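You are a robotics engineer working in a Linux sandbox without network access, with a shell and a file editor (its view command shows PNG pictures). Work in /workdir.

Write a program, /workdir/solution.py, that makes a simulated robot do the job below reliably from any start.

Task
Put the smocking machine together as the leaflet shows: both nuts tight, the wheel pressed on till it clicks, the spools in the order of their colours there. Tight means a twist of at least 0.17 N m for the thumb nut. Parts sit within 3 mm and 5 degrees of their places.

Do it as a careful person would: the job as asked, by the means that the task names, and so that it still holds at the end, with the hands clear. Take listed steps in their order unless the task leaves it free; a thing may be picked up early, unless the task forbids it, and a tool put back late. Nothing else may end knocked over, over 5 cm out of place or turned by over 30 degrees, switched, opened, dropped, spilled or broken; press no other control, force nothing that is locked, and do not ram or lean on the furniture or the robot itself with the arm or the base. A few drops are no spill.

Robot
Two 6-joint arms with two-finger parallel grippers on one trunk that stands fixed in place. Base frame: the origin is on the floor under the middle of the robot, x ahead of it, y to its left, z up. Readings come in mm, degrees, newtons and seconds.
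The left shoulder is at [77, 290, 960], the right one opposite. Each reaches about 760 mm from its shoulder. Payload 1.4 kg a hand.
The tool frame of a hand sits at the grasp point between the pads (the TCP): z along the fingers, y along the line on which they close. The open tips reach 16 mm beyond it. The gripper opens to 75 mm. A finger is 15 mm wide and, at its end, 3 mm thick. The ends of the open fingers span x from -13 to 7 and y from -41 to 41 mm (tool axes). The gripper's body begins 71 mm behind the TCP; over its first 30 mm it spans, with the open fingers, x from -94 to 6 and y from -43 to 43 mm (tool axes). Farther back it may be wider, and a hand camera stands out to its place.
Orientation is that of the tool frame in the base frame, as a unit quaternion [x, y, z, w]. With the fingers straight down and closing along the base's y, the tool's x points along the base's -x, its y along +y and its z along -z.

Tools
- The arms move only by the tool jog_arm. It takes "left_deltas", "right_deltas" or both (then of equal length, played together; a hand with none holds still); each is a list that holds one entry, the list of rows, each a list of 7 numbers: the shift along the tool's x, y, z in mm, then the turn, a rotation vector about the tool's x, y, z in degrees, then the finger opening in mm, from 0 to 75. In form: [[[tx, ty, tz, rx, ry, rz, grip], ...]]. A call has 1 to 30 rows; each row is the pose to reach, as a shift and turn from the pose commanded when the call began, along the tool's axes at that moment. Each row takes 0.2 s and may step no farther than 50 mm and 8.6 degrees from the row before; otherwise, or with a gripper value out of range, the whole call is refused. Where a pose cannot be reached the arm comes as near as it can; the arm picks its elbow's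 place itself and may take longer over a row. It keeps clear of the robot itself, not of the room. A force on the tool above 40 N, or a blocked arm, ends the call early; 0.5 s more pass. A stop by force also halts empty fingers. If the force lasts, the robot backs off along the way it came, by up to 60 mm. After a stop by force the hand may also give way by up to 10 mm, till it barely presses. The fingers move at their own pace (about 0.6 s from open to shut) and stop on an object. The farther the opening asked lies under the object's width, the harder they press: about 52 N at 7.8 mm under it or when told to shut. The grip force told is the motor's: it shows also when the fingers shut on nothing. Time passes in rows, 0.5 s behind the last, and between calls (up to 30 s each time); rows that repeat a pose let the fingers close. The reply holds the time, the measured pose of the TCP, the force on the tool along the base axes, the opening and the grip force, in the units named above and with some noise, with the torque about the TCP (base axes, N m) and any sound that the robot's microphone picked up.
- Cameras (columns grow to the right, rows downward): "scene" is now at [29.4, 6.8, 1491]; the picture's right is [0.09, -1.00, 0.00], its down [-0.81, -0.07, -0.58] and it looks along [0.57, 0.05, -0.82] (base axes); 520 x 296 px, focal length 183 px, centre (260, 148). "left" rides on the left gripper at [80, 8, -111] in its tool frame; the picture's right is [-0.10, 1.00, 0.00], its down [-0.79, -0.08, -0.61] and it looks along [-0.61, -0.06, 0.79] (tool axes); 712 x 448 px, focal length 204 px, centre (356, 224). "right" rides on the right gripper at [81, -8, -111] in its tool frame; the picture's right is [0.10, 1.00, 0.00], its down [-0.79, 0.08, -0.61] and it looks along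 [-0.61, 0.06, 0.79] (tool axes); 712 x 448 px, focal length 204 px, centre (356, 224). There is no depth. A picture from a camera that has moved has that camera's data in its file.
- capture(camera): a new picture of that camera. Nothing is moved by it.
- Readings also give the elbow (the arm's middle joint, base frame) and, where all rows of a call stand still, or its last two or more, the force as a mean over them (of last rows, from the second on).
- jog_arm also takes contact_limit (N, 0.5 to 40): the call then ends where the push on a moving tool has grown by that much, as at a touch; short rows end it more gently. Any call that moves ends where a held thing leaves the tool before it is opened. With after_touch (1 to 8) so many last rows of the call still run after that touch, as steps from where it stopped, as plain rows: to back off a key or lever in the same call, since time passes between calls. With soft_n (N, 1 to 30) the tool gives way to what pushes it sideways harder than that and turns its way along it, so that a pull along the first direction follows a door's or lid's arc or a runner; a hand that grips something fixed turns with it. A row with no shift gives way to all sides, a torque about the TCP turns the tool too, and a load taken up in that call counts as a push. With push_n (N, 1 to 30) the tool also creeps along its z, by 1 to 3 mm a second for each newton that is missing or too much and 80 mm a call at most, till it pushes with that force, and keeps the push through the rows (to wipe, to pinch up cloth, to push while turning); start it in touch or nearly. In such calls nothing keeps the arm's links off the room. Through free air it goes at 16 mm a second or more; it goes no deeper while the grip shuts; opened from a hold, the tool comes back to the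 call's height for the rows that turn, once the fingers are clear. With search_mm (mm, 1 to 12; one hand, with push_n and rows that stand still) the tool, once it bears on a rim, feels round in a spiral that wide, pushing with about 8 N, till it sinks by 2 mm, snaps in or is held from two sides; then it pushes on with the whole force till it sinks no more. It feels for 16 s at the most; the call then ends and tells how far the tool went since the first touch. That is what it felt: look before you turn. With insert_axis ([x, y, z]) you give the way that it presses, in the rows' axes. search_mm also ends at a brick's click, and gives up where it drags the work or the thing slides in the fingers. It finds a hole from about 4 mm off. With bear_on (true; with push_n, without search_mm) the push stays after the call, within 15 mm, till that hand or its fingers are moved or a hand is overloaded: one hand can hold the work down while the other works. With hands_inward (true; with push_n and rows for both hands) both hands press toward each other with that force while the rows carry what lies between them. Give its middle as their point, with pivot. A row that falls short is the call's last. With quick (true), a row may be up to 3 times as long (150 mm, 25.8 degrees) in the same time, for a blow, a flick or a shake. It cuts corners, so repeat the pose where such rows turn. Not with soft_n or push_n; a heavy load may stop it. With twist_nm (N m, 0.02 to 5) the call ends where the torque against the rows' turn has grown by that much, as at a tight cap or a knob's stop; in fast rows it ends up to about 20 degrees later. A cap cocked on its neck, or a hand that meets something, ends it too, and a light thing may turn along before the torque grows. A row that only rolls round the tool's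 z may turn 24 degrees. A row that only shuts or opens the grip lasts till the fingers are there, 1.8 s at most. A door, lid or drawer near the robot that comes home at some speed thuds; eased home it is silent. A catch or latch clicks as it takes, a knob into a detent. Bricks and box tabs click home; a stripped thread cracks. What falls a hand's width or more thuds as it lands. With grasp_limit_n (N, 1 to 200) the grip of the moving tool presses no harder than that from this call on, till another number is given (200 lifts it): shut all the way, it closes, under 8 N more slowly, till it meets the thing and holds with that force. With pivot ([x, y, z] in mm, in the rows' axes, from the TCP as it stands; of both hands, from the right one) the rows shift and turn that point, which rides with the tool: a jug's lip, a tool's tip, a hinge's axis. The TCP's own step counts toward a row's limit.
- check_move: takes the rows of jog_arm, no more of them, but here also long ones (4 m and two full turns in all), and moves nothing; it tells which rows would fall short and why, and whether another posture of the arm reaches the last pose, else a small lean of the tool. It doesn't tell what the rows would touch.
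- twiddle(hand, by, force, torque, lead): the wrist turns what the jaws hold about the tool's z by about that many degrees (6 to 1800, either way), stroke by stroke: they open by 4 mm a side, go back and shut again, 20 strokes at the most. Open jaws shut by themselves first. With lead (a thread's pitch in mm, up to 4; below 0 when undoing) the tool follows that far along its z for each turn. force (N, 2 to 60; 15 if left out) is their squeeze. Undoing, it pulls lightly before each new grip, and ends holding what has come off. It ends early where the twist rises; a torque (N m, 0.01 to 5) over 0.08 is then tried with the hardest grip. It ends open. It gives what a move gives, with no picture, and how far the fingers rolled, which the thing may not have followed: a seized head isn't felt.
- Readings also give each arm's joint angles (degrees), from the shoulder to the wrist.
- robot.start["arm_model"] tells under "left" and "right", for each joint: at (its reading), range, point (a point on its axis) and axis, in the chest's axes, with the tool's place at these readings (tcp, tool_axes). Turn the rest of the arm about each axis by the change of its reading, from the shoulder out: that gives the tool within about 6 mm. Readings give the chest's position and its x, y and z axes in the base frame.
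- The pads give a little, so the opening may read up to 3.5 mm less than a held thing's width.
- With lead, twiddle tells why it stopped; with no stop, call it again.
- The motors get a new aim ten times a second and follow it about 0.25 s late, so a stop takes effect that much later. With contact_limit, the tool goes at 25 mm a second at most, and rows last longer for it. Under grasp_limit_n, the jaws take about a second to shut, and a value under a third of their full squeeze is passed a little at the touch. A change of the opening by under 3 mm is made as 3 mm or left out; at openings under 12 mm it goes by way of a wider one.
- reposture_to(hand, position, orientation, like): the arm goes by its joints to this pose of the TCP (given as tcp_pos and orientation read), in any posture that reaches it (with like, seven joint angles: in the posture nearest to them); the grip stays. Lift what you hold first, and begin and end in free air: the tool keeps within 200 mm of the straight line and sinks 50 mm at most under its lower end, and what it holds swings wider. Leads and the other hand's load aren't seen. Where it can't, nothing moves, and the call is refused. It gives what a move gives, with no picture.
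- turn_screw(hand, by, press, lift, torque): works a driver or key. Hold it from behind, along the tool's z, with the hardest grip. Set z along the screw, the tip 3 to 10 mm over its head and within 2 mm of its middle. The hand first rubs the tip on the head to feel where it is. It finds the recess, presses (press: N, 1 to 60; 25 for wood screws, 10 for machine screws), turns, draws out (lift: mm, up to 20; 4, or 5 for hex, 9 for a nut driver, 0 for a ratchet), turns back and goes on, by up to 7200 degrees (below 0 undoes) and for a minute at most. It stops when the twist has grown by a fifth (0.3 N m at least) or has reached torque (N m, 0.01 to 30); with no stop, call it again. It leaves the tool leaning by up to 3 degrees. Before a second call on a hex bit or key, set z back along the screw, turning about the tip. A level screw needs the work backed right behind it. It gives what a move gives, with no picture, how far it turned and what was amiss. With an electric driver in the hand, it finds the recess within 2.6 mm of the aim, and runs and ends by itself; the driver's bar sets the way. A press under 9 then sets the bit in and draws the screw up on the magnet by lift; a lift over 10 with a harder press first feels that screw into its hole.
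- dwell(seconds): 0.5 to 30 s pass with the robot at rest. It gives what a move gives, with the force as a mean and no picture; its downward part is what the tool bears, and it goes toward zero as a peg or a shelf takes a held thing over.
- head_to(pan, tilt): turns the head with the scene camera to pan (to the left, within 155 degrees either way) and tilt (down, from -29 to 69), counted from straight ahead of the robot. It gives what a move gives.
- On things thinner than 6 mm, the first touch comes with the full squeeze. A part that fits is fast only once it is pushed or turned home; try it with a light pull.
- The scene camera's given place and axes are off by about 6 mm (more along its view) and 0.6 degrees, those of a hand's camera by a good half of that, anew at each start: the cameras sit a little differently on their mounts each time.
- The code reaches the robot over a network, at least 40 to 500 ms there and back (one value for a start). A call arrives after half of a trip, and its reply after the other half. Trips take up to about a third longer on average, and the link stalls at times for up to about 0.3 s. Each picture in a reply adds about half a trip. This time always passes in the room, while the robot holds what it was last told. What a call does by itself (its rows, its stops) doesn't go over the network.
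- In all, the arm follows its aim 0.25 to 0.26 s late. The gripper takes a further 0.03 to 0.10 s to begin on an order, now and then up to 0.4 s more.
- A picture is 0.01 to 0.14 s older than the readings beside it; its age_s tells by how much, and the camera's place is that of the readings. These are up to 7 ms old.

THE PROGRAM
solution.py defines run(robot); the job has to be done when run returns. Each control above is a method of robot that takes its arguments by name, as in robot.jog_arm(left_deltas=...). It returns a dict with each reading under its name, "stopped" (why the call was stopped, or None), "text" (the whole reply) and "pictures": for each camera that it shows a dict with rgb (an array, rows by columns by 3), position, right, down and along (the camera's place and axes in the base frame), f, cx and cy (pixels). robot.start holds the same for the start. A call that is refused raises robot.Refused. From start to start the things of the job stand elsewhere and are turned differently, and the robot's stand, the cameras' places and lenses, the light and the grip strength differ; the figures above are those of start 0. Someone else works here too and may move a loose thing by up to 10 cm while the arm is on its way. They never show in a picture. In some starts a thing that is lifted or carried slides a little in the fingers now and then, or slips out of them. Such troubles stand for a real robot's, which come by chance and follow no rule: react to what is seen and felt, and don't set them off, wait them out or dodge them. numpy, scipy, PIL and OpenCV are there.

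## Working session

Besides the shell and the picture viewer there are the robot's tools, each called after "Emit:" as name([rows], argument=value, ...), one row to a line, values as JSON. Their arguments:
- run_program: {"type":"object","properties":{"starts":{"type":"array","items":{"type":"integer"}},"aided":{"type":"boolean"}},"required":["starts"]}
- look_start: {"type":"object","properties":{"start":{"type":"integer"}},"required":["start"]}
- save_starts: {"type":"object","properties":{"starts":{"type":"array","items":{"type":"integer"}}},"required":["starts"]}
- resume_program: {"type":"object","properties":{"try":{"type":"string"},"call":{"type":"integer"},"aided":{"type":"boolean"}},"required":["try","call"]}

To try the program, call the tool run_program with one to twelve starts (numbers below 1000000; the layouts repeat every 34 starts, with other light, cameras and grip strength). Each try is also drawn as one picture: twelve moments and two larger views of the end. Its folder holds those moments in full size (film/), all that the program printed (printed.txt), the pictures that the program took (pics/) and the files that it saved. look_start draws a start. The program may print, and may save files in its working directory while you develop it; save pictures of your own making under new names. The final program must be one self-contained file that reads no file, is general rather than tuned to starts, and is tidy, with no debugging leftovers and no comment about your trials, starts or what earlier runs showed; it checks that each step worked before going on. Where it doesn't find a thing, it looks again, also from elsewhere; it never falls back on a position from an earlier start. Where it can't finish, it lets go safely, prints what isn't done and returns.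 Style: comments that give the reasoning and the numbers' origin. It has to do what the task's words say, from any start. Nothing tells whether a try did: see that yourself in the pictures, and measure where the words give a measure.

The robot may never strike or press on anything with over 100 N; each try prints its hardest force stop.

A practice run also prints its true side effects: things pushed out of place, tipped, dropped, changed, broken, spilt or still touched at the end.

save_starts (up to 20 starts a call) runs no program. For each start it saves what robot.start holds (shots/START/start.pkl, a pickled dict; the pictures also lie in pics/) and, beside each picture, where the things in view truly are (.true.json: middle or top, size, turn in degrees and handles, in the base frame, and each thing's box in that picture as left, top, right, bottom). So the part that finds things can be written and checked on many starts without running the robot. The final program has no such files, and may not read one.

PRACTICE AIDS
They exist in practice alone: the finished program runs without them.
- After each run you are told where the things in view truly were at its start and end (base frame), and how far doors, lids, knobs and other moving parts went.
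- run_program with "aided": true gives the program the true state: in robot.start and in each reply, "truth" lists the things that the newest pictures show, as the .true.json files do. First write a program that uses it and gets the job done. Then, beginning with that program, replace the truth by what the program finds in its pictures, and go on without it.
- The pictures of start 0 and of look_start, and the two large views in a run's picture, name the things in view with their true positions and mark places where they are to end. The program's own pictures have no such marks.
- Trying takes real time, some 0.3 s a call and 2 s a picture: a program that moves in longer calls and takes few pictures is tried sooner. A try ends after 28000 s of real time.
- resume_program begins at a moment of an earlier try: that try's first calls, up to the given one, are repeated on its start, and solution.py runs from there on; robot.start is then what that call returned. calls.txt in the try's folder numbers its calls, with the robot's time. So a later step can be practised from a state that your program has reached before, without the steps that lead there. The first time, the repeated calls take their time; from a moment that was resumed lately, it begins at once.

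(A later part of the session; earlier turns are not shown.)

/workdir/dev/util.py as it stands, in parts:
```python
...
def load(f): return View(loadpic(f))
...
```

```bash
cd /workdir; r=runs/030_start109; awk '/DONE left top strap/{f=1} f' $r/trace.txt | grep -v "^look\|  base\|  miss" | head -110 | cut -c1-200
```

```text
DONE left top strap 262 514.6
===== thumb nut [-100.02 -155.02  755.67] right 0.0 to [ 41.8  -84.75 835.49] call 262
sight thumb nut 0.79 143 [-0.34 -0.09  0.06  0.33 -0.12 -0.52] #264 T(0.4 0.1 0.3)
sight thumb nut 0.79 147 [ 0.15 -0.1   0.06  0.22 -0.11 -0.03] #266 T(0.2 0.2 0.2)
sight thumb nut 0.77 150 [-0.12  0.25  0.04  0.23 -0.32 -0.02] #270 T(0.3 -0.0 0.2)
  width 23.1 24.6 [-0.64 -0.15 -0.63]
  hold 0.80 112 [-0.1 -0.1  0.1  0.3 -0.2  0. ] 23.1 [ 1.5 -0.5 -3.7] #273 T(0.5 0.1 0.2)
  hold 0.71 98 alt 0.80 113 [-1.  -0.2  1.3 -0.6  3.6 -0. ] [ 0.1  0.   0.2 -0.1  0.4 -0. ] 22.8 [-8.8 -3.1 -1.2] #275 T(-0.2 -0.1 -0.6)
  hold 0.70 97 alt 0.80 112 [-0.9 -0.2  1.2 -0.6  3.6 -0. ] [ 0.1  0.   0.2 -0.1  0.5 -0. ] 22.8 [ 9.5  2.4 -0.5] #277 T(-0.5 -0.0 -0.4)
  hold 0.67 93 [ 0.   0.   0.2 -0.   0.2  0. ] 22.8 [-8.6 -2.7 -0.4] #279 T(-0.0 0.1 0.1)
  rim 8.7 [0. 0. 0.] 6.4 [-8.6 -2.7 -0.4] [ 0.07 -0.32  0.02]
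  hold 0.67 92 [ 0.   0.   0.2 -0.   0.2 -0. ] 22.8 [-9.  -2.1 -0.7] #281 T(-0.3 0.0 0.0)
  seat 6.5 [-9.  -2.1 -0.7]
sits thumb nut 0.71 183 [ 0.08 -0.27  0.16 -0.86  3.19  0.  ] [ 41.8  -84.75 842.09]
strokes right 15 -1.0 100 -40 2.5
nut 0.70 [ 0.18 -0.79  7.08] #289 T(0.0 0.5 -0.6) yaw -172 tilt 0
  stroke {'grasp_limit_n': 15} 0.10 0.10 24.1 -40 [-7.58 -2.72  0.16]
nut 0.76 [ 0.02 -1.33  6.72] #292 T(0.2 0.1 -0.2) yaw 49 tilt 0
  stroke {'grasp_limit_n': 15} 0.10 0.10 24.4 -40 [-7.42 -2.61  0.32]
nut 0.71 [-0.19 -1.15  6.48] #295 T(0.4 -0.1 -1.0) yaw -89 tilt 0
  stroke {'grasp_limit_n': 15} 0.08 0.08 23.4 -40 [-7.26 -2.94  0.1 ]
nut 0.70 [-0.09 -1.34  6.19] #298 T(-0.7 0.1 -0.7) yaw 139 tilt 0
  stroke {'grasp_limit_n': 15} 0.09 0.09 23.4 -40 [-7.   -2.26  1.99]
nut 0.74 [ 0.07 -1.41  5.67] #301 T(0.1 1.2 -1.2) yaw -2 tilt 0
  stroke {'grasp_limit_n': 15} 0.07 0.07 23.4 -39 [-7.06 -2.92  2.31]
nut 0.70 [-0.02 -1.31  5.25] #304 T(0.2 1.1 -0.7) yaw -146 tilt 0
  stroke {'grasp_limit_n': 15} 0.11 0.11 23.4 -40 [-3.93 -1.43  1.8 ]
nut 0.72 [-0.25 -1.15  4.88] #307 T(0.5 0.9 -0.4) yaw 70 tilt 0
  stroke {'grasp_limit_n': 15} 0.10 0.10 23.4 -40 [3.54 0.49 5.08]
nut 0.73 [-0.1  -1.26  4.51] #310 T(0.3 0.0 -1.0) yaw -74 tilt 0
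  stroke {'grasp_limit_n': 15} 0.11 0.11 23.4 -40 [-0.41 -0.01  3.02]
nut 0.73 [-0.24 -1.41  4.15] #313 T(0.4 0.2 -0.6) yaw 141 tilt 0
  stroke {'grasp_limit_n': 15} 0.08 0.08 23.4 -39 [-6.47 -2.36  0.46]
nut 0.72 [-0.29 -1.39  3.8 ] #316 T(-0.5 0.1 -1.3) yaw 0 tilt 0
  stroke {'grasp_limit_n': 15} 0.07 0.07 23.8 -39 [-4.28 -1.37  1.97]
nut 0.72 [-0.18 -1.38  3.38] #319 T(-0.6 0.1 -0.9) yaw -141 tilt 0
  stroke {'grasp_limit_n': 15} 0.11 0.11 24.1 -40 [-5.12 -2.    0.02]
nut 0.72 [-0.47 -1.41  2.98] #322 T(-0.3 0.2 -0.5) yaw 78 tilt 0
  stroke {'grasp_limit_n': 15} 0.11 0.11 24.1 -40 [-7.21 -2.24  2.98]
nut 0.71 [-0.1  -1.07  2.37] #325 T(-0.7 -0.2 -0.9) yaw -61 tilt 0
  stroke {'grasp_limit_n': 15} 0.13 0.13 24.1 -39 [-7.24 -2.51  2.24]
nut 0.73 [-0.1  -1.2   1.77] #328 T(-0.7 -0.0 -0.3) yaw 160 tilt 0
  stroke {'grasp_limit_n': 15} 0.11 0.11 24.1 -40 [-7.53 -2.84  0.26]
nut 0.74 [-0.12 -0.71  0.99] #331 T(-0.7 -0.5 -0.5) yaw 22 tilt 0
  stroke {'grasp_limit_n': 40, 'twist_nm': 0.25} 0.09 0.09 23.1 -39 [5.61 1.68 3.34]
nut 0.70 [-0.07 -0.64  0.73] #335 T(-0.7 -0.6 -0.2) yaw -114 tilt 0
!! call 336 None stopped in row 18 (right hand): the torque grew by the amount asked; the commanded pose is now the measured one
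  stop stopped in row 18 (right hand): the torque grew by the amount asked; the commanded pose is now the measured one [ 0.    0.06 -0.1 ]
  stroke {'grasp_limit_n': 40, 'twist_nm': 0.25} 0.25 -0.10 23.1 16 [-2.  -0.8 -0.2]
nut 0.73 [-0.23 -0.96  0.94] #339 T(-0.6 0.7 -0.4) yaw 162 tilt 0
!! call 340 None stopped in row 9 (right hand): the torque grew by the amount asked; the commanded pose is now the measured one
  stop stopped in row 9 (right hand): the torque grew by the amount asked; the commanded pose is now the measured one [ 0.   -0.05 -0.19]
  stroke {'grasp_limit_n': 40, 'twist_nm': 0.25} 0.25 -0.19 23.1 85 [-8.7 -0.4 -1.1]
nut 0.75 [-0.35 -0.67  0.8 ] #343 T(-0.4 0.4 -0.3) yaw 160 tilt 0
DONE right thumb nut 344 806.6
===== thumb nut [-147.07  -80.68  755.8 ] right 0.4 to [ 41.69  85.25 835.49] call 344
sight thumb nut 0.75 124 [ 0.31 -0.25  0.02  0.16  0.24 -0.95] #346 T(-0.2 -0.1 0.2)
sight thumb nut 0.76 130 [-0.12 -0.09  0.04  0.23  0.11 -0.09] #348 T(-0.1 0.0 0.1)
sight thumb nut 0.73 130 [ 0.76  0.03  0.09  0.25  0.14 -0.1 ] #359 T(0.1 0.0 0.1)
  width 23.8 24.6 [ 2.31 -0.05  0.11]
  hold 0.71 97 alt 0.73 99 [-0.2 -0.5  0.9  0.4 -0.2  0. ] [ 0.   0.   0.4  0.2 -0.1 -0. ] 23.8 [ 0.6  1.1 -5.4] #362 T(0.2 -0.2 0.0)
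  hold 0.73 100 alt 0.77 108 [-1.  -0.6  1.5 -1.2  1.9 -0. ] [ 0.1  0.1  0.6 -0.1  0.2  0. ] 23.8 [-8.9 -6.  -2.2] #364 T(0.3 0.3 -0.2)
TROUBLE left thumb nut the machine's base is not to be seen 364 850.8
  hold 0.73 100 alt 0.76 100 [ 0.   0.4  0.7 -1.3 -0.1 -0. ] [ 0.   0.   0.3 -0.3 -0.   0. ] 23.8 [-0.3  0.7  2. ] #370 T(0.1 -0.4 -0.1)
sight thumb nut 0.82 139 [ 1.02  0.63  0.03 -0.26  0.06  0.  ] #375 T(-0.7 -0.3 0.2)
sits cheek 0.79 126 [-1.3  -0.12  4.21  0.74 -0.76  0.75] [ 25.22 -84.88 752.99]
sits cheek 0.87 228 [-0.89 -0.36 -0.1   0.21  0.09 -0.27] [ 25.35  85.12 752.99]
sits drive roller 0.73 315 [ 1.34 -0.76  0.39  1.15 -0.01  0.44] [ 25.29   0.12 786.99]
sits bearing block 0.81 88 [-0.04 -0.21 -0.04 -0.52 -0.61 -0.79] [ 25.22 -84.88 799.99]
sits bearing block 0.68 121 [-1.16  0.12  0.23 -0.23 -0.33 -0.58] [ 25.35  85.12 799.99]
sits top roller 0.64 542 [ 0.82 -0.82 -1.03  0.58  0.01  0.74] [ 25.29   0.12 812.99]
sits top strap 0.89 180 [-0.21  0.24  0.17  0.38 -0.55  0.43] [ 25.22 -84.88 824.29]
sits top strap 0.83 328 [-1.22 -0.89  0.31  0.26 -0.01 -0.14] [ 25.35  85.12 824.29]
sits thumb nut 0.78 223 [-0.13  0.09  0.35 -1.42  1.62  0.  ] [ 41.72 -84.9  835.49]
===== thumb nut [  -3.34 -255.66  755.83] right 0.4 to [ 41.85  85.1  835.49] call 381
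sight thumb nut 0.72 126 [-0.12  0.05 -0.02 -0.39 -0.02  0.12] #383 T(-0.5 -0.4 0.2)
sight thumb nut 0.71 126 [ 0.16  0.04 -0.02 -0.33 -0.02  0.01] #385 T(-0.7 -0.4 0.2)
sight thumb nut 0.20 37 [-1.85 -0.66  0.    0.05  0.02 -0.  ] #396 T(12.1 -3.8 0.2)
TROUBLE left thumb nut the thumb nut is not where it was 396 940.5
sits cheek 0.80 132 [-1.41  0.    4.3   0.95 -0.68  0.6 ] [ 25.19 -84.85 752.99]
sits cheek 0.85 228 [-0.78 -0.46  0.03  0.09 -0.02 -0.26] [ 25.3   85.15 752.99]
sits drive roller 0.72 313 [ 1.14 -0.62  0.6   2.14 -0.    0.76] [ 25.24   0.15 786.99]
sits bearing block 0.83 85 [-0.22 -0.3  -0.03 -0.21 -0.61 -0.68] [ 25.19 -84.85 799.99]
sits bearing block 0.65 118 [-1.11  0.16 -0.    0.07 -0.12 -0.75] [ 25.3   85.15 799.99]
sits top roller 0.64 543 [-0.9  -1.08  0.32 -0.41 -0.   -0.54] [ 25.24   0.15 812.99]
sits top strap 0.90 183 [-0.21  0.25  0.34  0.32 -0.79  0.47] [ 25.19 -84.85 824.29]
sits top strap 0.83 333 [-1.23 -0.91  0.4   0.28 -0.16 -0.44] [ 25.3   85.15 824.29]
sits thumb nut 0.80 223 [-0.34  0.05  0.37 -1.67  1.88  0.  ] [ 41.69 -84.86 835.49]
found thumb nut [   7.57 -259.92  755.58] [-0.01 -0.    1.  ] False 84 0.73 1.00
===== thumb nut [   7.57 -259.92  755.58] right 0.4 to [ 41.8   85.14 835.49] call 408
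sight thumb nut 0.72 131 [ 0.57 -0.05  0.01 -0.02  0.28 -0.27] #410 T(-1.1 -0.0 0.4)
sight thumb nut 0.73 133 [ 0.04  0.2   0.01 -0.05  0.24 -0.01] #412 T(-1.2 -0.2 0.4)
sight thumb nut 0.73 139 [ 0.02  0.01  0.07  0.01  0.06 -0.02] #423 T(-1.2 -0.2 0.3)
  width 22.8 24.6 [ 3.23 -1.37 -0.29]
  hold 0.72 118 alt 0.76 129 [-1.  -0.4  2.3 -0.3  0.7 -0. ] [ 0.2  0.1  1.2 -0.1  0.2 -0. ] 22.8 [-0.2  0.  -2.7] #426 T(-0.7 0.1 -0.1)
  hold 0.72 117 alt 0.77 133 [-1.3 -0.8  2.4 -0.5  0.9 -0. ] [ 0.1  0.1  1.1 -0.1  0.2 -0. ] 22.8 [-0.1 -0.9  1.7] #429 T(0.5 -0.3 -0.3)
TROUBLE left thumb nut the machine's base is not to be seen 429 1015.0
  hold 0.73 121 alt 0.83 141 [ 0.   0.4  1.4 -2.9 -0.1 -0. ] [ 0.1 -0.   0.7 -0.6 -0.  -0. ] 22.8 [-0.2 -0.1  2. ] #435 T(0.2 0.1 0.5)
sight thumb nut 0.82 153 [ 1.16  1.3   0.06 -0.23  0.05 -0.  ] #440 T(0.2 -0.9 0.1)
sits cheek 0.82 106 [-1.04 -0.18  4.19  0.6  -0.81  0.1 ] [ 25.26 -84.88 752.99]
sits cheek 0.85 247 [-1.07 -0.22 -0.43  0.39  0.37 -0.3 ] [ 25.35  85.12 752.99]
sits drive roller 0.74 329 [ 1.26 -0.87  0.55  1.48 -0.01  0.66] [ 25.3    0.12 786.99]
sits bearing block 0.79 126 [ 1.46 -0.04  8.28 -0.09  0.03  0.58] [ 25.26 -84.88 799.99]
sits bearing block 0.66 123 [-1.22  0.18  0.2   0.19 -0.18 -0.66] [ 25.35  85.12 799.99]
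sits top roller 0.68 551 [-0.15 -0.87 -0.37  0.19 -0.01 -0.12] [ 25.3    0.12 812.99]
sits top strap 0.89 180 [-0.1   0.26  0.3  -0.36 -1.31  0.49] [ 25.26 -84.88 824.29]
sits top strap 0.85 340 [-1.18 -0.89  0.34  0.62  0.07 -0.36] [ 25.35  85.12 824.29]
sits thumb nut 0.83 198 [-0.04  0.04  0.13 -0.67  1.9  -0.  ] [ 41.76 -84.89 835.49]
===== thumb nut [ -13.24 -251.09  755.86] right 0.4 to [ 41.85  85.11 835.49] call 446
sight thumb nut 0.75 135 [ 0.1  -0.23  0.   -0.27  0.2  -0.12] #448 T(0.1 -0.7 0.1)
```

```bash
cd /workdir; r=runs/030_start109; awk '/DONE right thumb nut/{f=1} f' $r/trace.txt | head -90 | grep -v "^sits" | cut -c1-160; ls runs/030_start103/ | grep dbg_029; ls runs/030_start103/pics | sed -n 1,5p;  ls runs/030_start103/pics | grep "^29\|^30"
```

```text
DONE right thumb nut 344 806.6
===== thumb nut [-147.07  -80.68  755.8 ] right 0.4 to [ 41.69  85.25 835.49] call 344
  base 0.88 572 [ 0.12 -0.01 -0.07] [ 0.36  0.22 -0.03]
look right 0.82 604 0.78 1838 [ 0.92  1.53 -0.07  0.04 -0.18  0.29]
sight thumb nut 0.75 124 [ 0.31 -0.25  0.02  0.16  0.24 -0.95] #346 T(-0.2 -0.1 0.2)
  base 0.89 581 [ 0.02 -0.08 -0.08] [ 0.26  0.15 -0.04]
look right 0.84 606 0.79 1864 [ 0.49  0.66  0.12 -0.02 -0.14 -0.06]
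sight thumb nut 0.76 130 [-0.12 -0.09  0.04  0.23  0.11 -0.09] #348 T(-0.1 0.0 0.1)
  miss [ -0.56 -11.43   0.28]
  miss [ 1.73 -9.75  0.7 ]
  miss [ 1.47 -9.47  0.63]
  miss [  1.   -10.26   0.41]
  miss [ 0.23 -9.5   0.4 ]
  miss [ 0.56 -9.62  0.35]
  miss [  0.61 -10.14   0.28]
  miss [  0.82 -10.52   0.68]
  miss [ 1.7  -9.69  0.61]
  base 0.88 499 [ 0.5   0.15 -0.12] [ 0.74  0.37 -0.09]
look right 0.82 558 0.77 1768 [ 0.62  1.42 -0.23  0.08 -0.01  0.22]
sight thumb nut 0.73 130 [ 0.76  0.03  0.09  0.25  0.14 -0.1 ] #359 T(0.1 0.0 0.1)
  width 23.8 24.6 [ 2.31 -0.05  0.11]
  base 0.88 496 [ 0.06 -0.06 -0.14] [ 0.31  0.17 -0.1 ]
look right 0.83 613 0.78 1787 [ 0.34  2.45  0.43 -0.04 -0.06  0.43]
  hold 0.71 97 alt 0.73 99 [-0.2 -0.5  0.9  0.4 -0.2  0. ] [ 0.   0.   0.4  0.2 -0.1 -0. ] 23.8 [ 0.6  1.1 -5.4] #362 T(0.2 -0.2 0.0)
  base 0.72 217 [-0.57 -0.65 -0.53] [-0.33 -0.43 -0.49]
look right 0.91 1204 0.91 1204 [ 2.24 -3.71 -0.76 -0.05  0.14 -0.75]
  hold 0.73 100 alt 0.77 108 [-1.  -0.6  1.5 -1.2  1.9 -0. ] [ 0.1  0.1  0.6 -0.1  0.2  0. ] 23.8 [-8.9 -6.  -2.2] #364 T(0.3 0.3 -0.2)
TROUBLE left thumb nut the machine's base is not to be seen 364 850.8
look right 0.82 1260 0.82 1260 [ 1.47  0.46  0.6  -0.11 -0.41 -0.02]
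  hold 0.73 100 alt 0.76 100 [ 0.   0.4  0.7 -1.3 -0.1 -0. ] [ 0.   0.   0.3 -0.3 -0.   0. ] 23.8 [-0.3  0.7  2. ] #370 T(0.1 -0.4 -0.1)
look right 0.83 1303 0.83 1303 [ 0.4  -0.3  -0.05  0.01 -0.12 -0.02]
sight thumb nut 0.82 139 [ 1.02  0.63  0.03 -0.26  0.06  0.  ] #375 T(-0.7 -0.3 0.2)
  base 0.85 729 [-0.22 -0.89 -0.19] [ 0.02 -0.67 -0.16]
look left 0.84 1258 0.80 2589 [ 0.5  -0.24 -0.15  0.03 -0.18  0.11]
  base 0.75 633 [0.26 0.8  0.12] [ 0.28  0.13 -0.04]
look right 0.84 1714 0.75 3198 [ 0.04 -0.71  0.01 -0.08 -0.05 -0.19]
===== thumb nut [  -3.34 -255.66  755.83] right 0.4 to [ 41.85  85.1  835.49] call 381
look right 0.82 1254 0.82 1254 [-0.58  0.58  0.28 -0.05  0.27 -0.02]
sight thumb nut 0.72 126 [-0.12  0.05 -0.02 -0.39 -0.02  0.12] #383 T(-0.5 -0.4 0.2)
look right 0.81 1232 0.81 1232 [-0.5   0.65  0.07 -0.06  0.25  0.11]
sight thumb nut 0.71 126 [ 0.16  0.04 -0.02 -0.33 -0.02  0.01] #385 T(-0.7 -0.4 0.2)
  miss [ 3.42 -1.22  0.34]
  miss [ 7.31 -2.44 -0.92]
  miss [ 7.78 -2.51 -1.8 ]
  miss [ 7.28 -1.46 -0.66]
  miss [ 7.07 -1.44 -1.16]
  miss [ 7.07 -1.62 -1.15]
  miss [ 6.29 -1.98 -0.86]
  miss [ 7.3  -2.03 -1.25]
  miss [ 6.42 -1.73 -0.85]
look right 0.81 1201 0.81 1201 [-0.72 -0.35 -0.15 -0.1   0.28 -0.08]
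sight thumb nut 0.20 37 [-1.85 -0.66  0.    0.05  0.02 -0.  ] #396 T(12.1 -3.8 0.2)
TROUBLE left thumb nut the thumb nut is not where it was 396 940.5
  base 0.86 733 [-0.28 -0.77 -0.12] [ 0.01 -0.63 -0.16]
look left 0.85 1255 0.80 2603 [ 0.38 -0.45 -0.33 -0.04 -0.09  0.01]
  base 0.75 632 [0.24 0.8  0.13] [ 0.24  0.16 -0.04]
look right 0.84 1715 0.76 3203 [ 0.75 -0.55 -0.73  0.1  -0.13 -0.14]
  base 0.76 911 [0.12 0.08 0.1 ] [0.36 0.25 0.06]
look right 0.82 1273 0.73 3411 [ 0.12  0.19  0.34  0.09  0.11 -0.03]
look right 0.83 1050 0.79 2898 [ 0.78  0.36 -0.55 -0.16 -0.27 -0.02]
look right 0.83 1136 0.76 2237 [ 0.39  0.91 -0.08  0.03  0.09 -0.07]
found thumb nut [   7.57 -259.92  755.58] [-0.01 -0.    1.  ] False 84 0.73 1.00
===== thumb nut [   7.57 -259.92  755.58] right 0.4 to [ 41.8   85.14 835.49] call 408
  base 0.86 988 [-0.22  0.17 -0.02] [ 0.03  0.33 -0.06]
look right 0.81 1053 0.78 3182 [-0.15 -0.45 -0.05  0.01  0.02 -0.12]
sight thumb nut 0.72 131 [ 0.57 -0.05  0.01 -0.02  0.28 -0.27] #410 T(-1.1 -0.0 0.4)
  base 0.84 980 [-0.26  0.15 -0.02] [-0.02  0.31 -0.06]
look right 0.81 1057 0.76 3167 [-0.19 -0.11 -0.07  0.02  0.1  -0.16]
sight thumb nut 0.73 133 [ 0.04  0.2   0.01 -0.05  0.24 -0.01] #412 T(-1.2 -0.2 0.4)
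  miss [ 4.16 -1.94 -0.01]
  miss [ 4.32 -1.62  0.01]
  miss [ 5.1  -2.01  0.47]
dbg_0290.jpg
dbg_0292.jpg
dbg_0294.jpg
000_left.json
000_left.png
000_right.json
000_right.png
000_scene.json
290_left.json
290_left.png
294_left.json
294_left.png
297_left.json
297_left.png
299_left.json
299_left.png
301_left.json
301_left.png
303_left.json
303_left.png
306_left.json
306_left.png
308_left.json
308_left.png
```

```bash
cd /workdir; cat v.py; sed -n 290,300p runs/030_start103/calls.txt | cut -c1-250
```

```text
import sys,cv2,numpy as np
# v.py out scale file[:x0,y0,x1,y1] ...   (hand pictures are shown upright)
out=sys.argv[1]; sc=float(sys.argv[2]); ims=[]
cols=None
for a in sys.argv[3:]:
    if a.startswith('c='): cols=int(a[2:]); continue
    f,*c=a.split(':')
    im=cv2.imread(f)
    if im.shape[1]==712: im=im[::-1,::-1]
    if c:
        x0,y0,x1,y1=map(int,c[0].split(',')); im=im[y0:y1,x0:x1]
    ims.append(cv2.resize(im,None,fx=sc,fy=sc,interpolation=cv2.INTER_CUBIC))
cols=cols or (1 if len(ims)==1 else 2)
H=max(i.shape[0] for i in ims);W=max(i.shape[1] for i in ims)
R=-(-len(ims)//cols); M=np.zeros((R*H,cols*W,3),np.uint8)
for k,i in enumerate(ims): M[k//cols*H:k//cols*H+i.shape[0],k%cols*W:k%cols*W+i.shape[1]]=i
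cv2.imwrite(out,M)
290 627.6 s capture
291 633.0 s jog_arm
292 633.3 s capture
293 635.6 s jog_arm
294 635.9 s capture
295 637.6 s jog_arm
296 640.1 s jog_arm
297 642.5 s jog_arm
298 642.8 s capture
299 649.3 s jog_arm
300 649.6 s capture
```

```bash
cd /workdir; cat dev/s1.py; head -c 1500 dev/s2.py; export OMP_NUM_THREADS=1; python v.py /tmp/a.png 1.6 runs/030_start103/pics/290_left.png:156,120,556,400 runs/030_start103/pics/294_left.png:156,120,556,400 runs/030_start103/pics/297_left.png:156,120,556,400 runs/030_start103/pics/299_left.png:156,120,556,400; ls runs/030_start103/pics | grep png | sed -n '/^28/,/^31/p' | tr '\n' ' '
```

```text
import sys,pickle; sys.path.insert(0,'../src')
from b_joints import *
np.set_printoptions(precision=2,suppress=True,linewidth=200)
def motors(r,name):
    side=1 if name=='left' else -1
    q=np.delete(np.array(r[name+'_joint angles'],float),2)
    told=pose(r[name+'_tcp_pos'],Rotation.from_quat(r[name+'_orientation']).as_matrix())
    J=jacobian(side,q); W=np.diag([100.]*3+[204.]*3)
    return q+np.linalg.solve(J.T@W@J+np.eye(6)/0.04**2,J.T@W@gap(told,forward(side,q)))
def calls(folder,name):
    log=pickle.load(open(folder+'/log.pkl','rb'))[0]; side=1 if name=='left' else -1
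    aim=None; m=None; out=[]
    first=next(r for n,nm,k,r in log if name+'_joint angles' in r)
    for n,nm,k,r in log:
        if nm!='jog_arm' or 'refused' in r: continue
        rows=k.get(name+'_deltas')
        m2=motors(r,name)
        if rows is not None:
            if aim is None:
                # the first call parks the arm
                aim_T=None
                if not out: aims=[backward(side,pointing((330,400*side,950),0,0))]
            else:
                T=forward(side,aim); aims=[backward(side,T@pose(x[:3],rot(x[3:6]))) for x in rows[0]]
            out.append(dict(n=n,a0=aim,aims=np.array(aims),m0=m,m1=m2,k=k,r=r))
            aim=m2 if r.get('stopped') else aims[-1]
        m=m2
    return out
if __name__=='__main__':
    C=calls('../runs/'+sys.argv[1],sys.argv[2]); a,b=int(sys.argv[3]),int(sys.argv[4])
    for c in C:
        if a<=c['n']<=b: print(c['n'],len(c['aims']),'lead0',c['a0']-c['m0'],'dcmd',c['aims'][-1]-c['a0'],'moved',c['m1']-c['m0'],'lead1',c['aims'][-1]-c['m1'])
from s1 import *
K=np.array([5.0, 5.0, 5.4, 0.68, 0.18, 0.175])
def flead(c,name):
    side=1 if name=='left' else -1; r=c['r']
    F=np.array(r.get(name+'_mean force',r[name+'_force']),float); M=np.array(r[name+'_moment'],float)
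    return -jacobian(side,c['m1']).T@np.r_[np.degrees(F)/1000,M]/K
if __name__=='__main__':
  name=sys.argv[2]
  C=calls('../runs/'+sys.argv[1],name); a,b=int(sys.argv[3]),int(sys.argv[4])
  for c in C:
    if a<=c['n']<=b and c['a0'] is not None: 
        l=c['aims'][-1]-c['m1']; f=flead(c,name); side=1 if name=='left' else -1
        print(c['n'],len(c['aims']),'q3 %.0f'%c['m1'][2],'dcmd',c['aims'][-1]-c['a0'],'flead',f,'l-f',l-f, gap(forward(side,c['m1']+l),forward(side,c['m1']+f)))
280_right.png 284_right.png 287_left.png 290_left.png 294_left.png 297_left.png 299_left.png 301_left.png 303_left.png 306_left.png 308_left.png 310_left.png 
```

View /tmp/a.png

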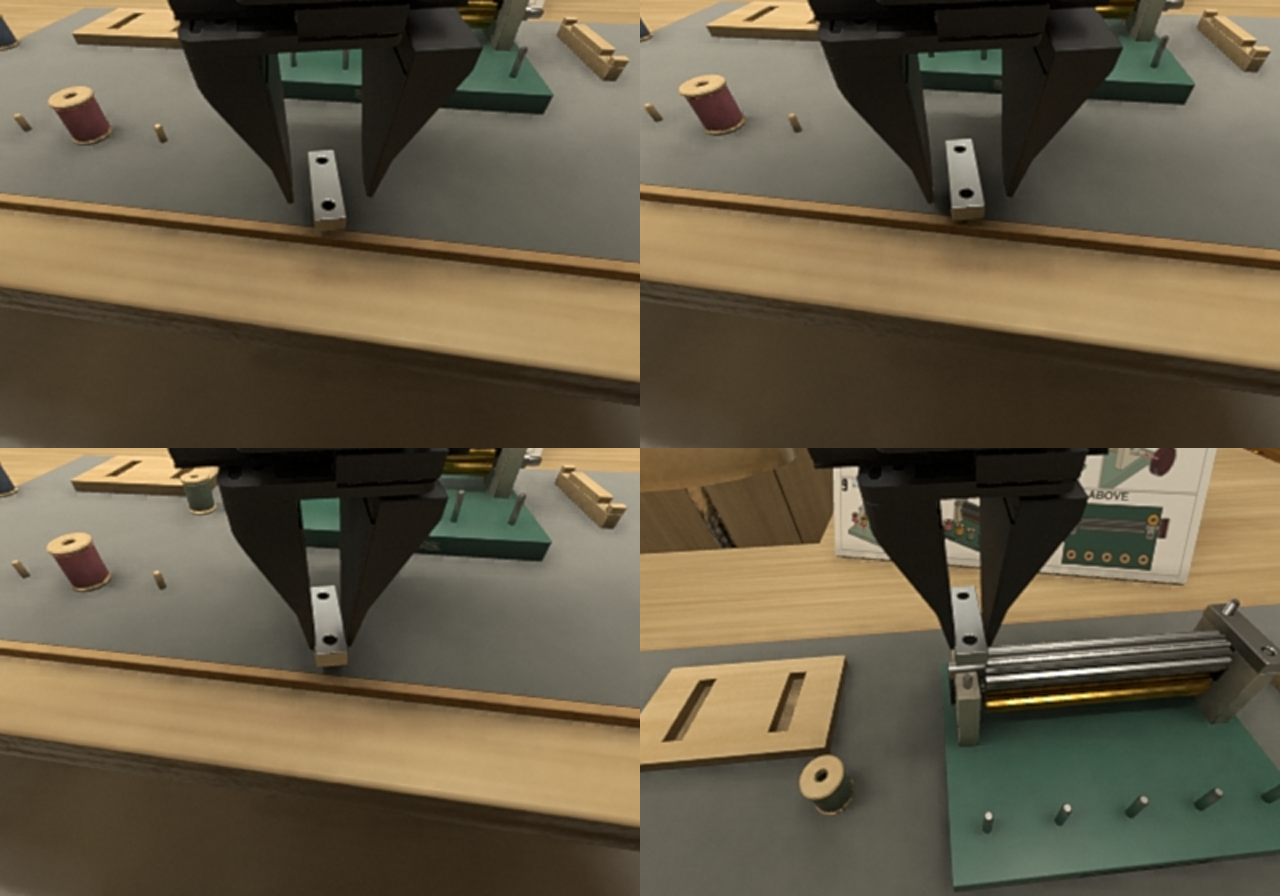

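```bash
cd /workdir; cat > dev/pic.py <<'EOF'
import sys,glob,pickle,re,os
def pics(run):
    """call number -> picture file"""
    d=glob.glob('/workdir/runs/'+run+'*')[0]
    calls=[int(l.split()[0]) for l in open(d+'/calls.txt') if l.strip().endswith('capture')]
    files=sorted((f for f in glob.glob(d+'/pics/*.png') if not os.path.basename(f).startswith('000')),key=lambda f:int(os.path.basename(f).split('_')[0]))
    return calls,files
if __name__=='__main__':
    calls,files=pics(sys.argv[1])
    if len(calls)!=len(files): print(len(calls),len(files),[os.path.basename(f) for f in files[:8]],calls[:8],file=sys.stderr)
    m=dict(zip(calls[::-1],files[::-1]))
    for a in sys.argv[2:]:
        n,*c=a.split(':'); print(':'.join([m[int(n)]]+c))
EOF
export OMP_NUM_THREADS=1; python v.py /tmp/a.png 1.6 $(python dev/pic.py 030_start103 290:156,80,556,360 294:156,80,556,360 298:156,80,556,360 302:156,80,556,360); cd dev; python s2.py 030_start109 right 330 364 | cut -c1-230
```

```text
330 30 q3 74 dcmd [  -1.11    2.51   -4.8     9.52  -28.41 -140.96] flead [-0.06 -0.18 -0.48 -3.08  0.46 -2.43] l-f [ 0.09 -0.11  0.21  3.62 -1.23  2.27] [-18.71   0.1   -1.52   0.37   4.59  -1.95]
332 30 q3 80 dcmd [  1.2   -2.42   4.91  -9.66  28.38 141.  ] flead [-0.03  0.41  0.5   2.2   1.04 -0.92] l-f [ 0.21 -0.3  -1.6  -0.56 -0.52  2.55] [11.69  7.52  9.74  1.66 -2.62 -2.16]
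333 2 q3 80 dcmd [-0.26 -0.32  0.35 -0.9  -0.99 -1.19] flead [-0.02 -0.07 -0.28 -1.75  0.36  0.98] l-f [ 0.16 -0.14 -0.41  2.47 -0.77 -0.45] [-8.92  1.15  1.79  0.12  2.1   0.76]
334 30 q3 74 dcmd [  -0.9     2.8    -5.17   10.4   -27.39 -139.77] flead [-0.09 -0.21 -0.48 -2.9   0.71 -2.4 ] l-f [ 0.12 -0.04  0.2   3.41 -1.58  2.36] [-18.27   1.52  -1.93   0.74   4.55  -1.98]
336 30 q3 84 dcmd [  1.12  -2.46   4.84  -9.54  28.42 140.96] flead [ 0.04 -0.07 -0.15 -0.86 -0.34 -0.52] l-f [ 0.45  2.33 -5.06 10.91 13.4  57.03] [ -3.3    0.57   1.8    2.21   3.6  -57.73]
337 2 q3 84 dcmd [-0.07  0.   -0.    0.02 -0.07 -0.04] flead [-0.05 -0.06 -0.18 -1.07  0.9  -0.97] l-f [-0.04  0.06  0.18  1.09 -0.87  1.45] [-6.39  1.78 -1.93  0.91  1.64 -1.13]
338 20 q3 74 dcmd [ -0.59   4.92  -9.32  19.05 -14.85 -84.88] flead [-0.09 -0.23 -0.52 -3.2   0.86 -2.57] l-f [-0.01  0.2   1.04  2.66 -1.4   3.35] [-20.15  -0.53  -7.45   0.5    5.08  -3.08]
340 30 q3 78 dcmd [  1.11  -2.58   4.95  -9.76  28.34 140.85] flead [-0.13 -0.27 -0.53 -3.04  1.42 -3.13] l-f [  0.98  -0.42   2.22  -0.56  25.5  128.17] [ -22.34    5.51   -8.11   10.96    6.12 -127.98]
341 2 q3 78 dcmd [-0.07 -0.    0.    0.02 -0.07 -0.04] flead [-0.12 -0.14 -0.44 -2.84  1.31 -3.22] l-f [ 0.05  0.08  0.53  2.51 -1.28  4.56] [-17.77   1.04  -4.62   0.92   4.64  -4.08]
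342 7 q3 74 dcmd [ -0.22   1.85  -3.24   6.17  -1.35 -15.78] flead [-0.07 -0.22 -0.49 -3.02  0.26 -2.55] l-f [ 0.04  0.02  1.28  2.04 -0.91  4.83] [-19.33  -1.46  -7.04   0.17   4.87  -4.5 ]
344 7 q3 70 dcmd [ 0.01 -0.94 -4.13  5.48  0.74 -2.33] flead [-0.07 -0.28 -0.22 -0.54  0.88 -0.86] l-f [ 0.04 -0.29  0.68 -0.09 -0.78  3.01] [-5.33  1.5  -1.    0.65  1.3  -2.81]
345 17 q3 142 dcmd [  9.73 -31.87  71.26 -55.27   3.69  54.15] flead [ 0.02  0.17  0.14  0.23 -0.27  0.49] l-f [ 1.97  0.55 -0.57 -1.86  2.05  4.57] [ 5.    8.78  0.52 -0.22 -0.98 -2.89]
347 8 q3 142 dcmd [-0.25  1.77  0.26 -2.17  0.09  1.01] flead [ 0.05  0.11  0.09  0.06 -0.6   0.61] l-f [ 1.95  0.48 -0.5  -1.43  2.36  4.4 ] [ 3.59  7.07  0.14 -0.67 -0.73 -2.85]
349 9 q3 143 dcmd [-0.09  2.82  1.21 -3.78 -0.31 -0.11] flead [ 0.07  0.09  0.03 -0.12 -1.14  0.48] l-f [ 1.98  0.54 -0.24 -1.61  2.73  4.71] [ 2.41  5.71 -1.11 -1.01 -0.61 -3.22]
350 10 q3 143 dcmd [ 0.05 -0.01 -0.33 -0.1  -0.    0.02] flead [ 0.07  0.14  0.08 -0.04 -0.68  0.38] l-f [ 1.76  0.36 -0.3  -1.59  2.14  4.53] [ 3.13  6.72  0.05 -0.4  -0.67 -3.1 ]
351 9 q3 143 dcmd [ 0.05  0.   -0.01  0.   -0.    0.01] flead [ 0.05  0.04 -0.05 -0.44 -0.65  0.08] l-f [ 1.75  0.43 -0.13 -1.31  2.19  4.86] [ 0.49  5.69 -1.02 -0.56 -0.09 -3.42]
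352 10 q3 143 dcmd [ 0.01  0.   -0.   -0.   -0.    0.  ] flead [ 0.03 -0.01 -0.16 -0.93 -0.34 -0.05] l-f [ 2.09  0.48 -0.1  -0.84  2.15  5.07] [-2.62  6.52 -1.71 -0.67  0.52 -3.26]
353 9 q3 143 dcmd [ 0.02  0.   -0.    0.   -0.    0.  ] flead [ 0.   -0.03 -0.16 -0.9   0.12 -0.17] l-f [ 1.85  0.53 -0.14 -0.88  1.63  5.11] [-2.43  6.99 -1.62 -0.18  0.66 -3.38]
354 10 q3 143 dcmd [ 0.01  0.   -0.    0.   -0.    0.  ] flead [ 0.06  0.04  0.05  0.15 -0.93  0.48] l-f [ 1.94  0.49 -0.43 -1.72  2.6   4.47] [ 4.42  6.66 -0.11 -0.78 -0.96 -3.  ]
355 9 q3 143 dcmd [ 0.  0. -0. -0. -0.  0.] flead [ 0.03 -0.02 -0.18 -1.   -0.3  -0.29] l-f [ 2.04  0.47 -0.06 -0.85  1.96  5.44] [-3.18  6.87 -1.72 -0.42  0.72 -3.6 ]
356 10 q3 143 dcmd [ 0.  0. -0. -0. -0.  0.] flead [ 0.09  0.03 -0.01 -0.17 -1.45  0.35] l-f [ 1.88  0.59 -0.38 -1.49  2.94  4.67] [ 3.19  4.97 -0.98 -1.17 -0.64 -3.35]
357 9 q3 143 dcmd [ 0.  0. -0. -0. -0.  0.] flead [ 0.03 -0.05 -0.27 -1.36 -0.2  -0.09] l-f [ 1.97  0.54  0.   -0.18  1.96  5.04] [-6.06  5.15 -2.84 -0.78  1.35 -3.3 ]
358 9 q3 143 dcmd [ 0.  0. -0. -0. -0.  0.] flead [ 0.14  0.04  0.22  1.07 -2.46  1.34] l-f [ 1.75  0.59 -0.68 -2.63  4.14  3.58] [12.25  3.4   0.33 -1.96 -2.78 -2.82]
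360 3 q3 143 dcmd [ 0. -0.  0.  0.  0.  0.] flead [ 0.04  0.07  0.17  0.67 -0.62  0.75] l-f [ 1.9   0.5  -0.71 -2.04  2.35  4.07] [ 7.62  8.28  1.04 -0.44 -1.56 -2.59]
361 6 q3 143 dcmd [-2.44 -2.39  0.05  3.68 -1.67 -4.92] flead [-0.03 -0.23 -0.12  0.07 -0.08 -0.29] l-f [ 2.06  0.18 -0.02 -0.97  0.98  4.41] [-2.32  9.27 -0.29  0.23  0.41 -2.3 ]
363 23 q3 66 dcmd [ 12.04  35.27 -79.83  40.02  14.29  42.44] flead [-0.01 -0.38 -0.64 -3.81  0.32  0.35] l-f [-0.22  2.03 -1.96  4.97  0.98  2.4 ] [-10.22 -10.25 -12.49  -2.65   4.32  -2.81]
```

View /tmp/a.png

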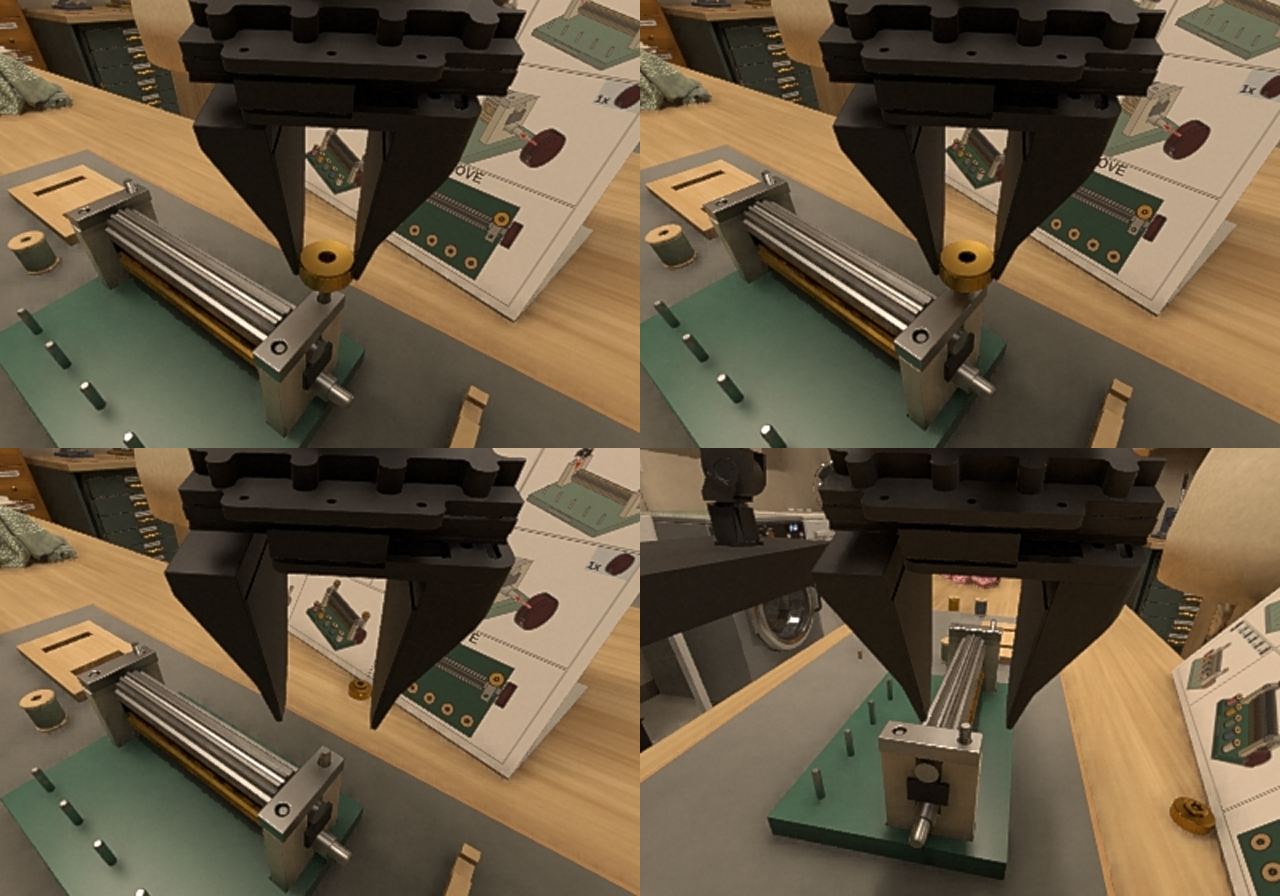

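```bash
cd /workdir/dev; cat > lg.py <<'EOF'
import sys,pickle,glob,numpy as np
d=glob.glob('/workdir/runs/'+sys.argv[1]+'*')[0]; name=sys.argv[2]; a,b=int(sys.argv[3]),int(sys.argv[4])
log=pickle.load(open(d+'/log.pkl','rb'))[0]
for n,nm,k,r in log:
    if a<=n<=b:
        rows=k.get(name+'_deltas'); 
        t=[(x['centre'],x['yaw'],x['tilt']) for x in r.get('truth') or [] if len(sys.argv)>5 and sys.argv[5] in x['name']]
        print(n,nm[:3],len(rows[0]) if rows else '',np.round(rows[0][-1],1) if rows else '',r.get(name+'_tcp_pos'),r.get(name+'_force'),r.get(name+'_moment'),r.get(name+'_gripper_width'),r.get('heard') or '',t or '')
EOF
python lg.py 030_start103 right 288 298 nut; echo; python lg.py 030_start109 right 277 286 nut; grep -n "nut" ../runs/030_start123/trace.txt | head -30 | cut -c1-160
```

```text
288 cap   None None None None  [([500.0, -87.0, 857.0], 83.0, 0), ([261.0, -271.0, 750.0], 62.0, 44)]
289 jog 7 [-3.5  1.2  5.2  0.2 -2.1 -0.7  0. ] [500.7, -81.7, 864.4] [7.0, 3.2, -0.4] [0.05, 0.09, -0.02] 23.8  [([502.0, -85.0, 848.0], 83.0, 1), ([261.0, -271.0, 750.0], 62.0, 44)]
290 cap   None None None None  [([502.0, -85.0, 848.0], 83.0, 1), ([261.0, -271.0, 750.0], 62.0, 44)]
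291 jog 19 [ 6.7  0.8  9.1 -0.6  1.5  0.2  0. ] [500.5, -82.6, 857.1] [-0.4, -0.7, 0.1] [0.03, 0.1, 0.0] 23.8  [([501.0, -85.0, 842.0], 83.0, 0), ([261.0, -271.0, 750.0], 62.0, 44)]
292 cap   None None None None  [([501.0, -85.0, 842.0], 83.0, 0), ([261.0, -271.0, 750.0], 62.0, 44)]
293 jog 5 [ 0.2 -0.5  0.1 -0.  -0.2  0.1  0. ] [500.4, -82.7, 857.5] [-8.6, -3.9, -1.3] [0.03, -0.03, 0.0] 23.8  [([501.0, -85.0, 842.0], 83.0, 0), ([261.0, -271.0, 750.0], 62.0, 44)]
294 cap   None None None None  [([501.0, -85.0, 842.0], 83.0, 0), ([261.0, -271.0, 750.0], 62.0, 44)]
295 jog 2 [-3.  -0.1 -1.9  0.  -0.5 -0.   0. ] [501.9, -80.4, 861.0] [-9.3, -4.5, -1.3] [0.02, -0.1, 0.02] 23.8  [([503.0, -84.0, 846.0], 83.0, 0), ([261.0, -271.0, 750.0], 62.0, 44)]
296 jog 3 [ 0.   0.   0.   0.   0.   0.  39.8] [502.6, -81.1, 861.5] [-0.1, -0.7, -0.1] [-0.01, 0.01, 0.0] 39.7  [([657.0, -26.0, 747.0], -123.0, 180), ([261.0, -271.0, 750.0], 62.0, 44)]
297 jog 8 [ -4.3  -1.8 -21.9   0.    0.2  -0.4  39.8] [501.1, -83.6, 878.3] [-2.1, -0.6, -3.3] [0.03, -0.06, -0.01] 39.7  [([657.0, -26.0, 747.0], -123.0, 180), ([261.0, -271.0, 750.0], 62.0, 44)]
298 cap   None None None None  [([657.0, -26.0, 747.0], -123.0, 180), ([261.0, -271.0, 750.0], 62.0, 44)]

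277 cap   None None None None  [([501.0, -185.0, 845.0], -173.0, 0), ([313.0, -181.0, 756.0], -173.0, 0)]
278 jog 18 [ 5.4 -3.9  8.4  0.7  1.  -0.4  0. ] [501.2, -181.7, 858.9] [-8.6, -2.7, -0.4] [0.0, -0.06, -0.02] 22.8  [([502.0, -185.0, 842.0], -172.0, 0), ([313.0, -181.0, 756.0], -173.0, 0)]
279 cap   None None None None  [([502.0, -185.0, 842.0], -172.0, 0), ([313.0, -181.0, 756.0], -173.0, 0)]
280 jog 5 [0.1 0.2 0.2 0.  0.3 0.  0. ] [501.4, -181.2, 858.9] [-9.0, -2.1, -0.7] [0.07, -0.14, 0.02] 22.8  [([502.0, -185.0, 842.0], -172.0, 0), ([313.0, -181.0, 756.0], -173.0, 0)]
281 cap   None None None None  [([502.0, -185.0, 842.0], -172.0, 0), ([313.0, -181.0, 756.0], -173.0, 0)]
282 jog 2 [-2.4  0.3 -2.  -0.1 -0.5  0.   0. ] [502.1, -182.2, 859.8] [-7.8, -2.2, -1.0] [0.02, -0.02, 0.03] 22.8  [([502.0, -185.0, 842.0], -172.0, 0), ([313.0, -181.0, 756.0], -173.0, 0)]
283 jog 3 [ 0.   0.   0.   0.   0.   0.  38.8] [501.9, -182.1, 860.0] [-0.6, -0.5, -0.9] [0.03, 0.01, -0.01] 38.9  [([502.0, -185.0, 842.0], -172.0, 0), ([313.0, -181.0, 756.0], -173.0, 0)]
284 jog 9 [ -3.8   0.2 -21.7   0.    0.1   0.   38.8] [502.4, -182.4, 878.9] [8.1, 2.0, -0.6] [0.0, -0.09, -0.02] 38.9  [([502.0, -185.0, 842.0], -172.0, 0), ([313.0, -181.0, 756.0], -173.0, 0)]
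285 cap   None None None None  [([502.0, -185.0, 842.0], -172.0, 0), ([313.0, -181.0, 756.0], -173.0, 0)]
286 jog 27 [ -0.7  -3.5   5.  -19.9  -4.2 -88.1  36. ] [501.6, -187.1, 879.1] [-0.8, -0.2, 2.3] [0.0, 0.04, -0.08] 35.6  [([502.0, -185.0, 842.0], -172.0, 0), ([313.0, -181.0, 756.0], -173.0, 0)]
24:found thumb nut [ -47.94 -412.94  752.11] [ 1.    0.   -0.01] False 86 0.73 0.91
31:found thumb nut [ -54.48 -208.85  756.  ] [-0.   -0.01  1.  ] False 68 0.65 0.94
43:found thumb nut [ -47.84 -413.14  752.01] [ 1.    0.   -0.01] False 77 0.70 0.97
513:===== thumb nut [ -54.48 -208.85  756.  ] right 1.3 to [ 41.92 -84.9  835.49] call 420
515:sight thumb nut 0.71 121 [ 0.69 -0.45  0.03 -0.07  0.24 -0.56] #422 T(-0.2 0.3 -0.0)
517:sight thumb nut 0.74 129 [ 0.    0.2   0.06 -0.23  0.08  0.01] #424 T(-0.2 0.1 -0.1)
521:sight thumb nut 0.72 131 [-0.22 -0.04  0.1  -0.12 -0.01  0.03] #426 T(0.0 0.1 -0.2)
542:sits thumb nut 0.77 175 [-1.45 -0.38  0.71 -0.51  1.87  0.  ] [ 41.72 -84.34 842.09]
548:nut 0.74 [-0.36 -0.9   6.7 ] #446 T(0.6 0.2 -0.2) yaw 121 tilt 0
553:nut 0.76 [-0.56 -1.64  6.85] #449 T(0.8 1.0 -0.3) yaw 18 tilt 0
559:nut 0.80 [-0.38 -1.2   5.98] #453 T(0.7 0.5 -0.5) yaw -82 tilt 0
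566:nut 0.77 [-0.65 -1.69  6.29] #458 T(0.9 1.0 -0.8) yaw 173 tilt 0
572:nut 0.74 [-0.41 -1.42  5.91] #462 T(0.7 0.8 -0.4) yaw 67 tilt 0
577:nut 0.75 [-0.6  -1.45  5.67] #465 T(0.9 0.8 -1.2) yaw -38 tilt 0
582:nut 0.82 [-0.66 -0.98  4.85] #468 T(0.9 0.3 -0.3) yaw -143 tilt 0
589:nut 0.76 [-0.62 -1.43  5.02] #473 T(0.9 0.8 -0.5) yaw 113 tilt 0
594:nut 0.73 [-0.65 -1.5   4.69] #476 T(0.9 0.8 -0.2) yaw 8 tilt 0
600:nut 0.74 [-0.69 -1.39  4.43] #480 T(1.0 0.7 -0.9) yaw -96 tilt 0
605:nut 0.75 [-0.74 -1.57  4.28] #483 T(1.0 0.9 -0.8) yaw 161 tilt 0
610:nut 0.73 [-0.51 -1.47  3.87] #486 T(0.8 0.8 -0.4) yaw 62 tilt 0
616:nut 0.77 [-0.47 -1.64  3.72] #490 T(0.7 1.0 -1.2) yaw -43 tilt 0
622:nut 0.79 [-0.22 -1.07  2.83] #494 T(0.5 0.4 -0.3) yaw -148 tilt 0
630:nut 0.75 [-0.62 -1.56  2.95] #500 T(0.9 0.9 -0.4) yaw 106 tilt 0
636:nut 0.79 [-0.42 -1.2   2.28] #504 T(0.7 0.5 0.2) yaw 2 tilt 0
641:nut 0.80 [-0.46 -0.94  1.89] #507 T(0.7 0.3 -0.4) yaw -103 tilt 0
646:nut 0.80 [-0.32 -1.11  1.71] #510 T(0.6 0.5 -0.2) yaw 153 tilt 0
651:nut 0.81 [-0.14 -0.96  1.35] #513 T(0.4 0.3 0.2) yaw 50 tilt 0
658:nut 0.78 [-0.22 -0.9   1.03] #518 T(0.5 0.2 -0.5) yaw -54 tilt 0
663:nut 0.80 [-0.34 -0.86  0.73] #521 T(0.6 0.2 -0.2) yaw -155 tilt 0
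670:nut 0.76 [-0.37 -1.64  1.13] #525 T(0.7 1.0 -0.6) yaw 111 tilt 0
```

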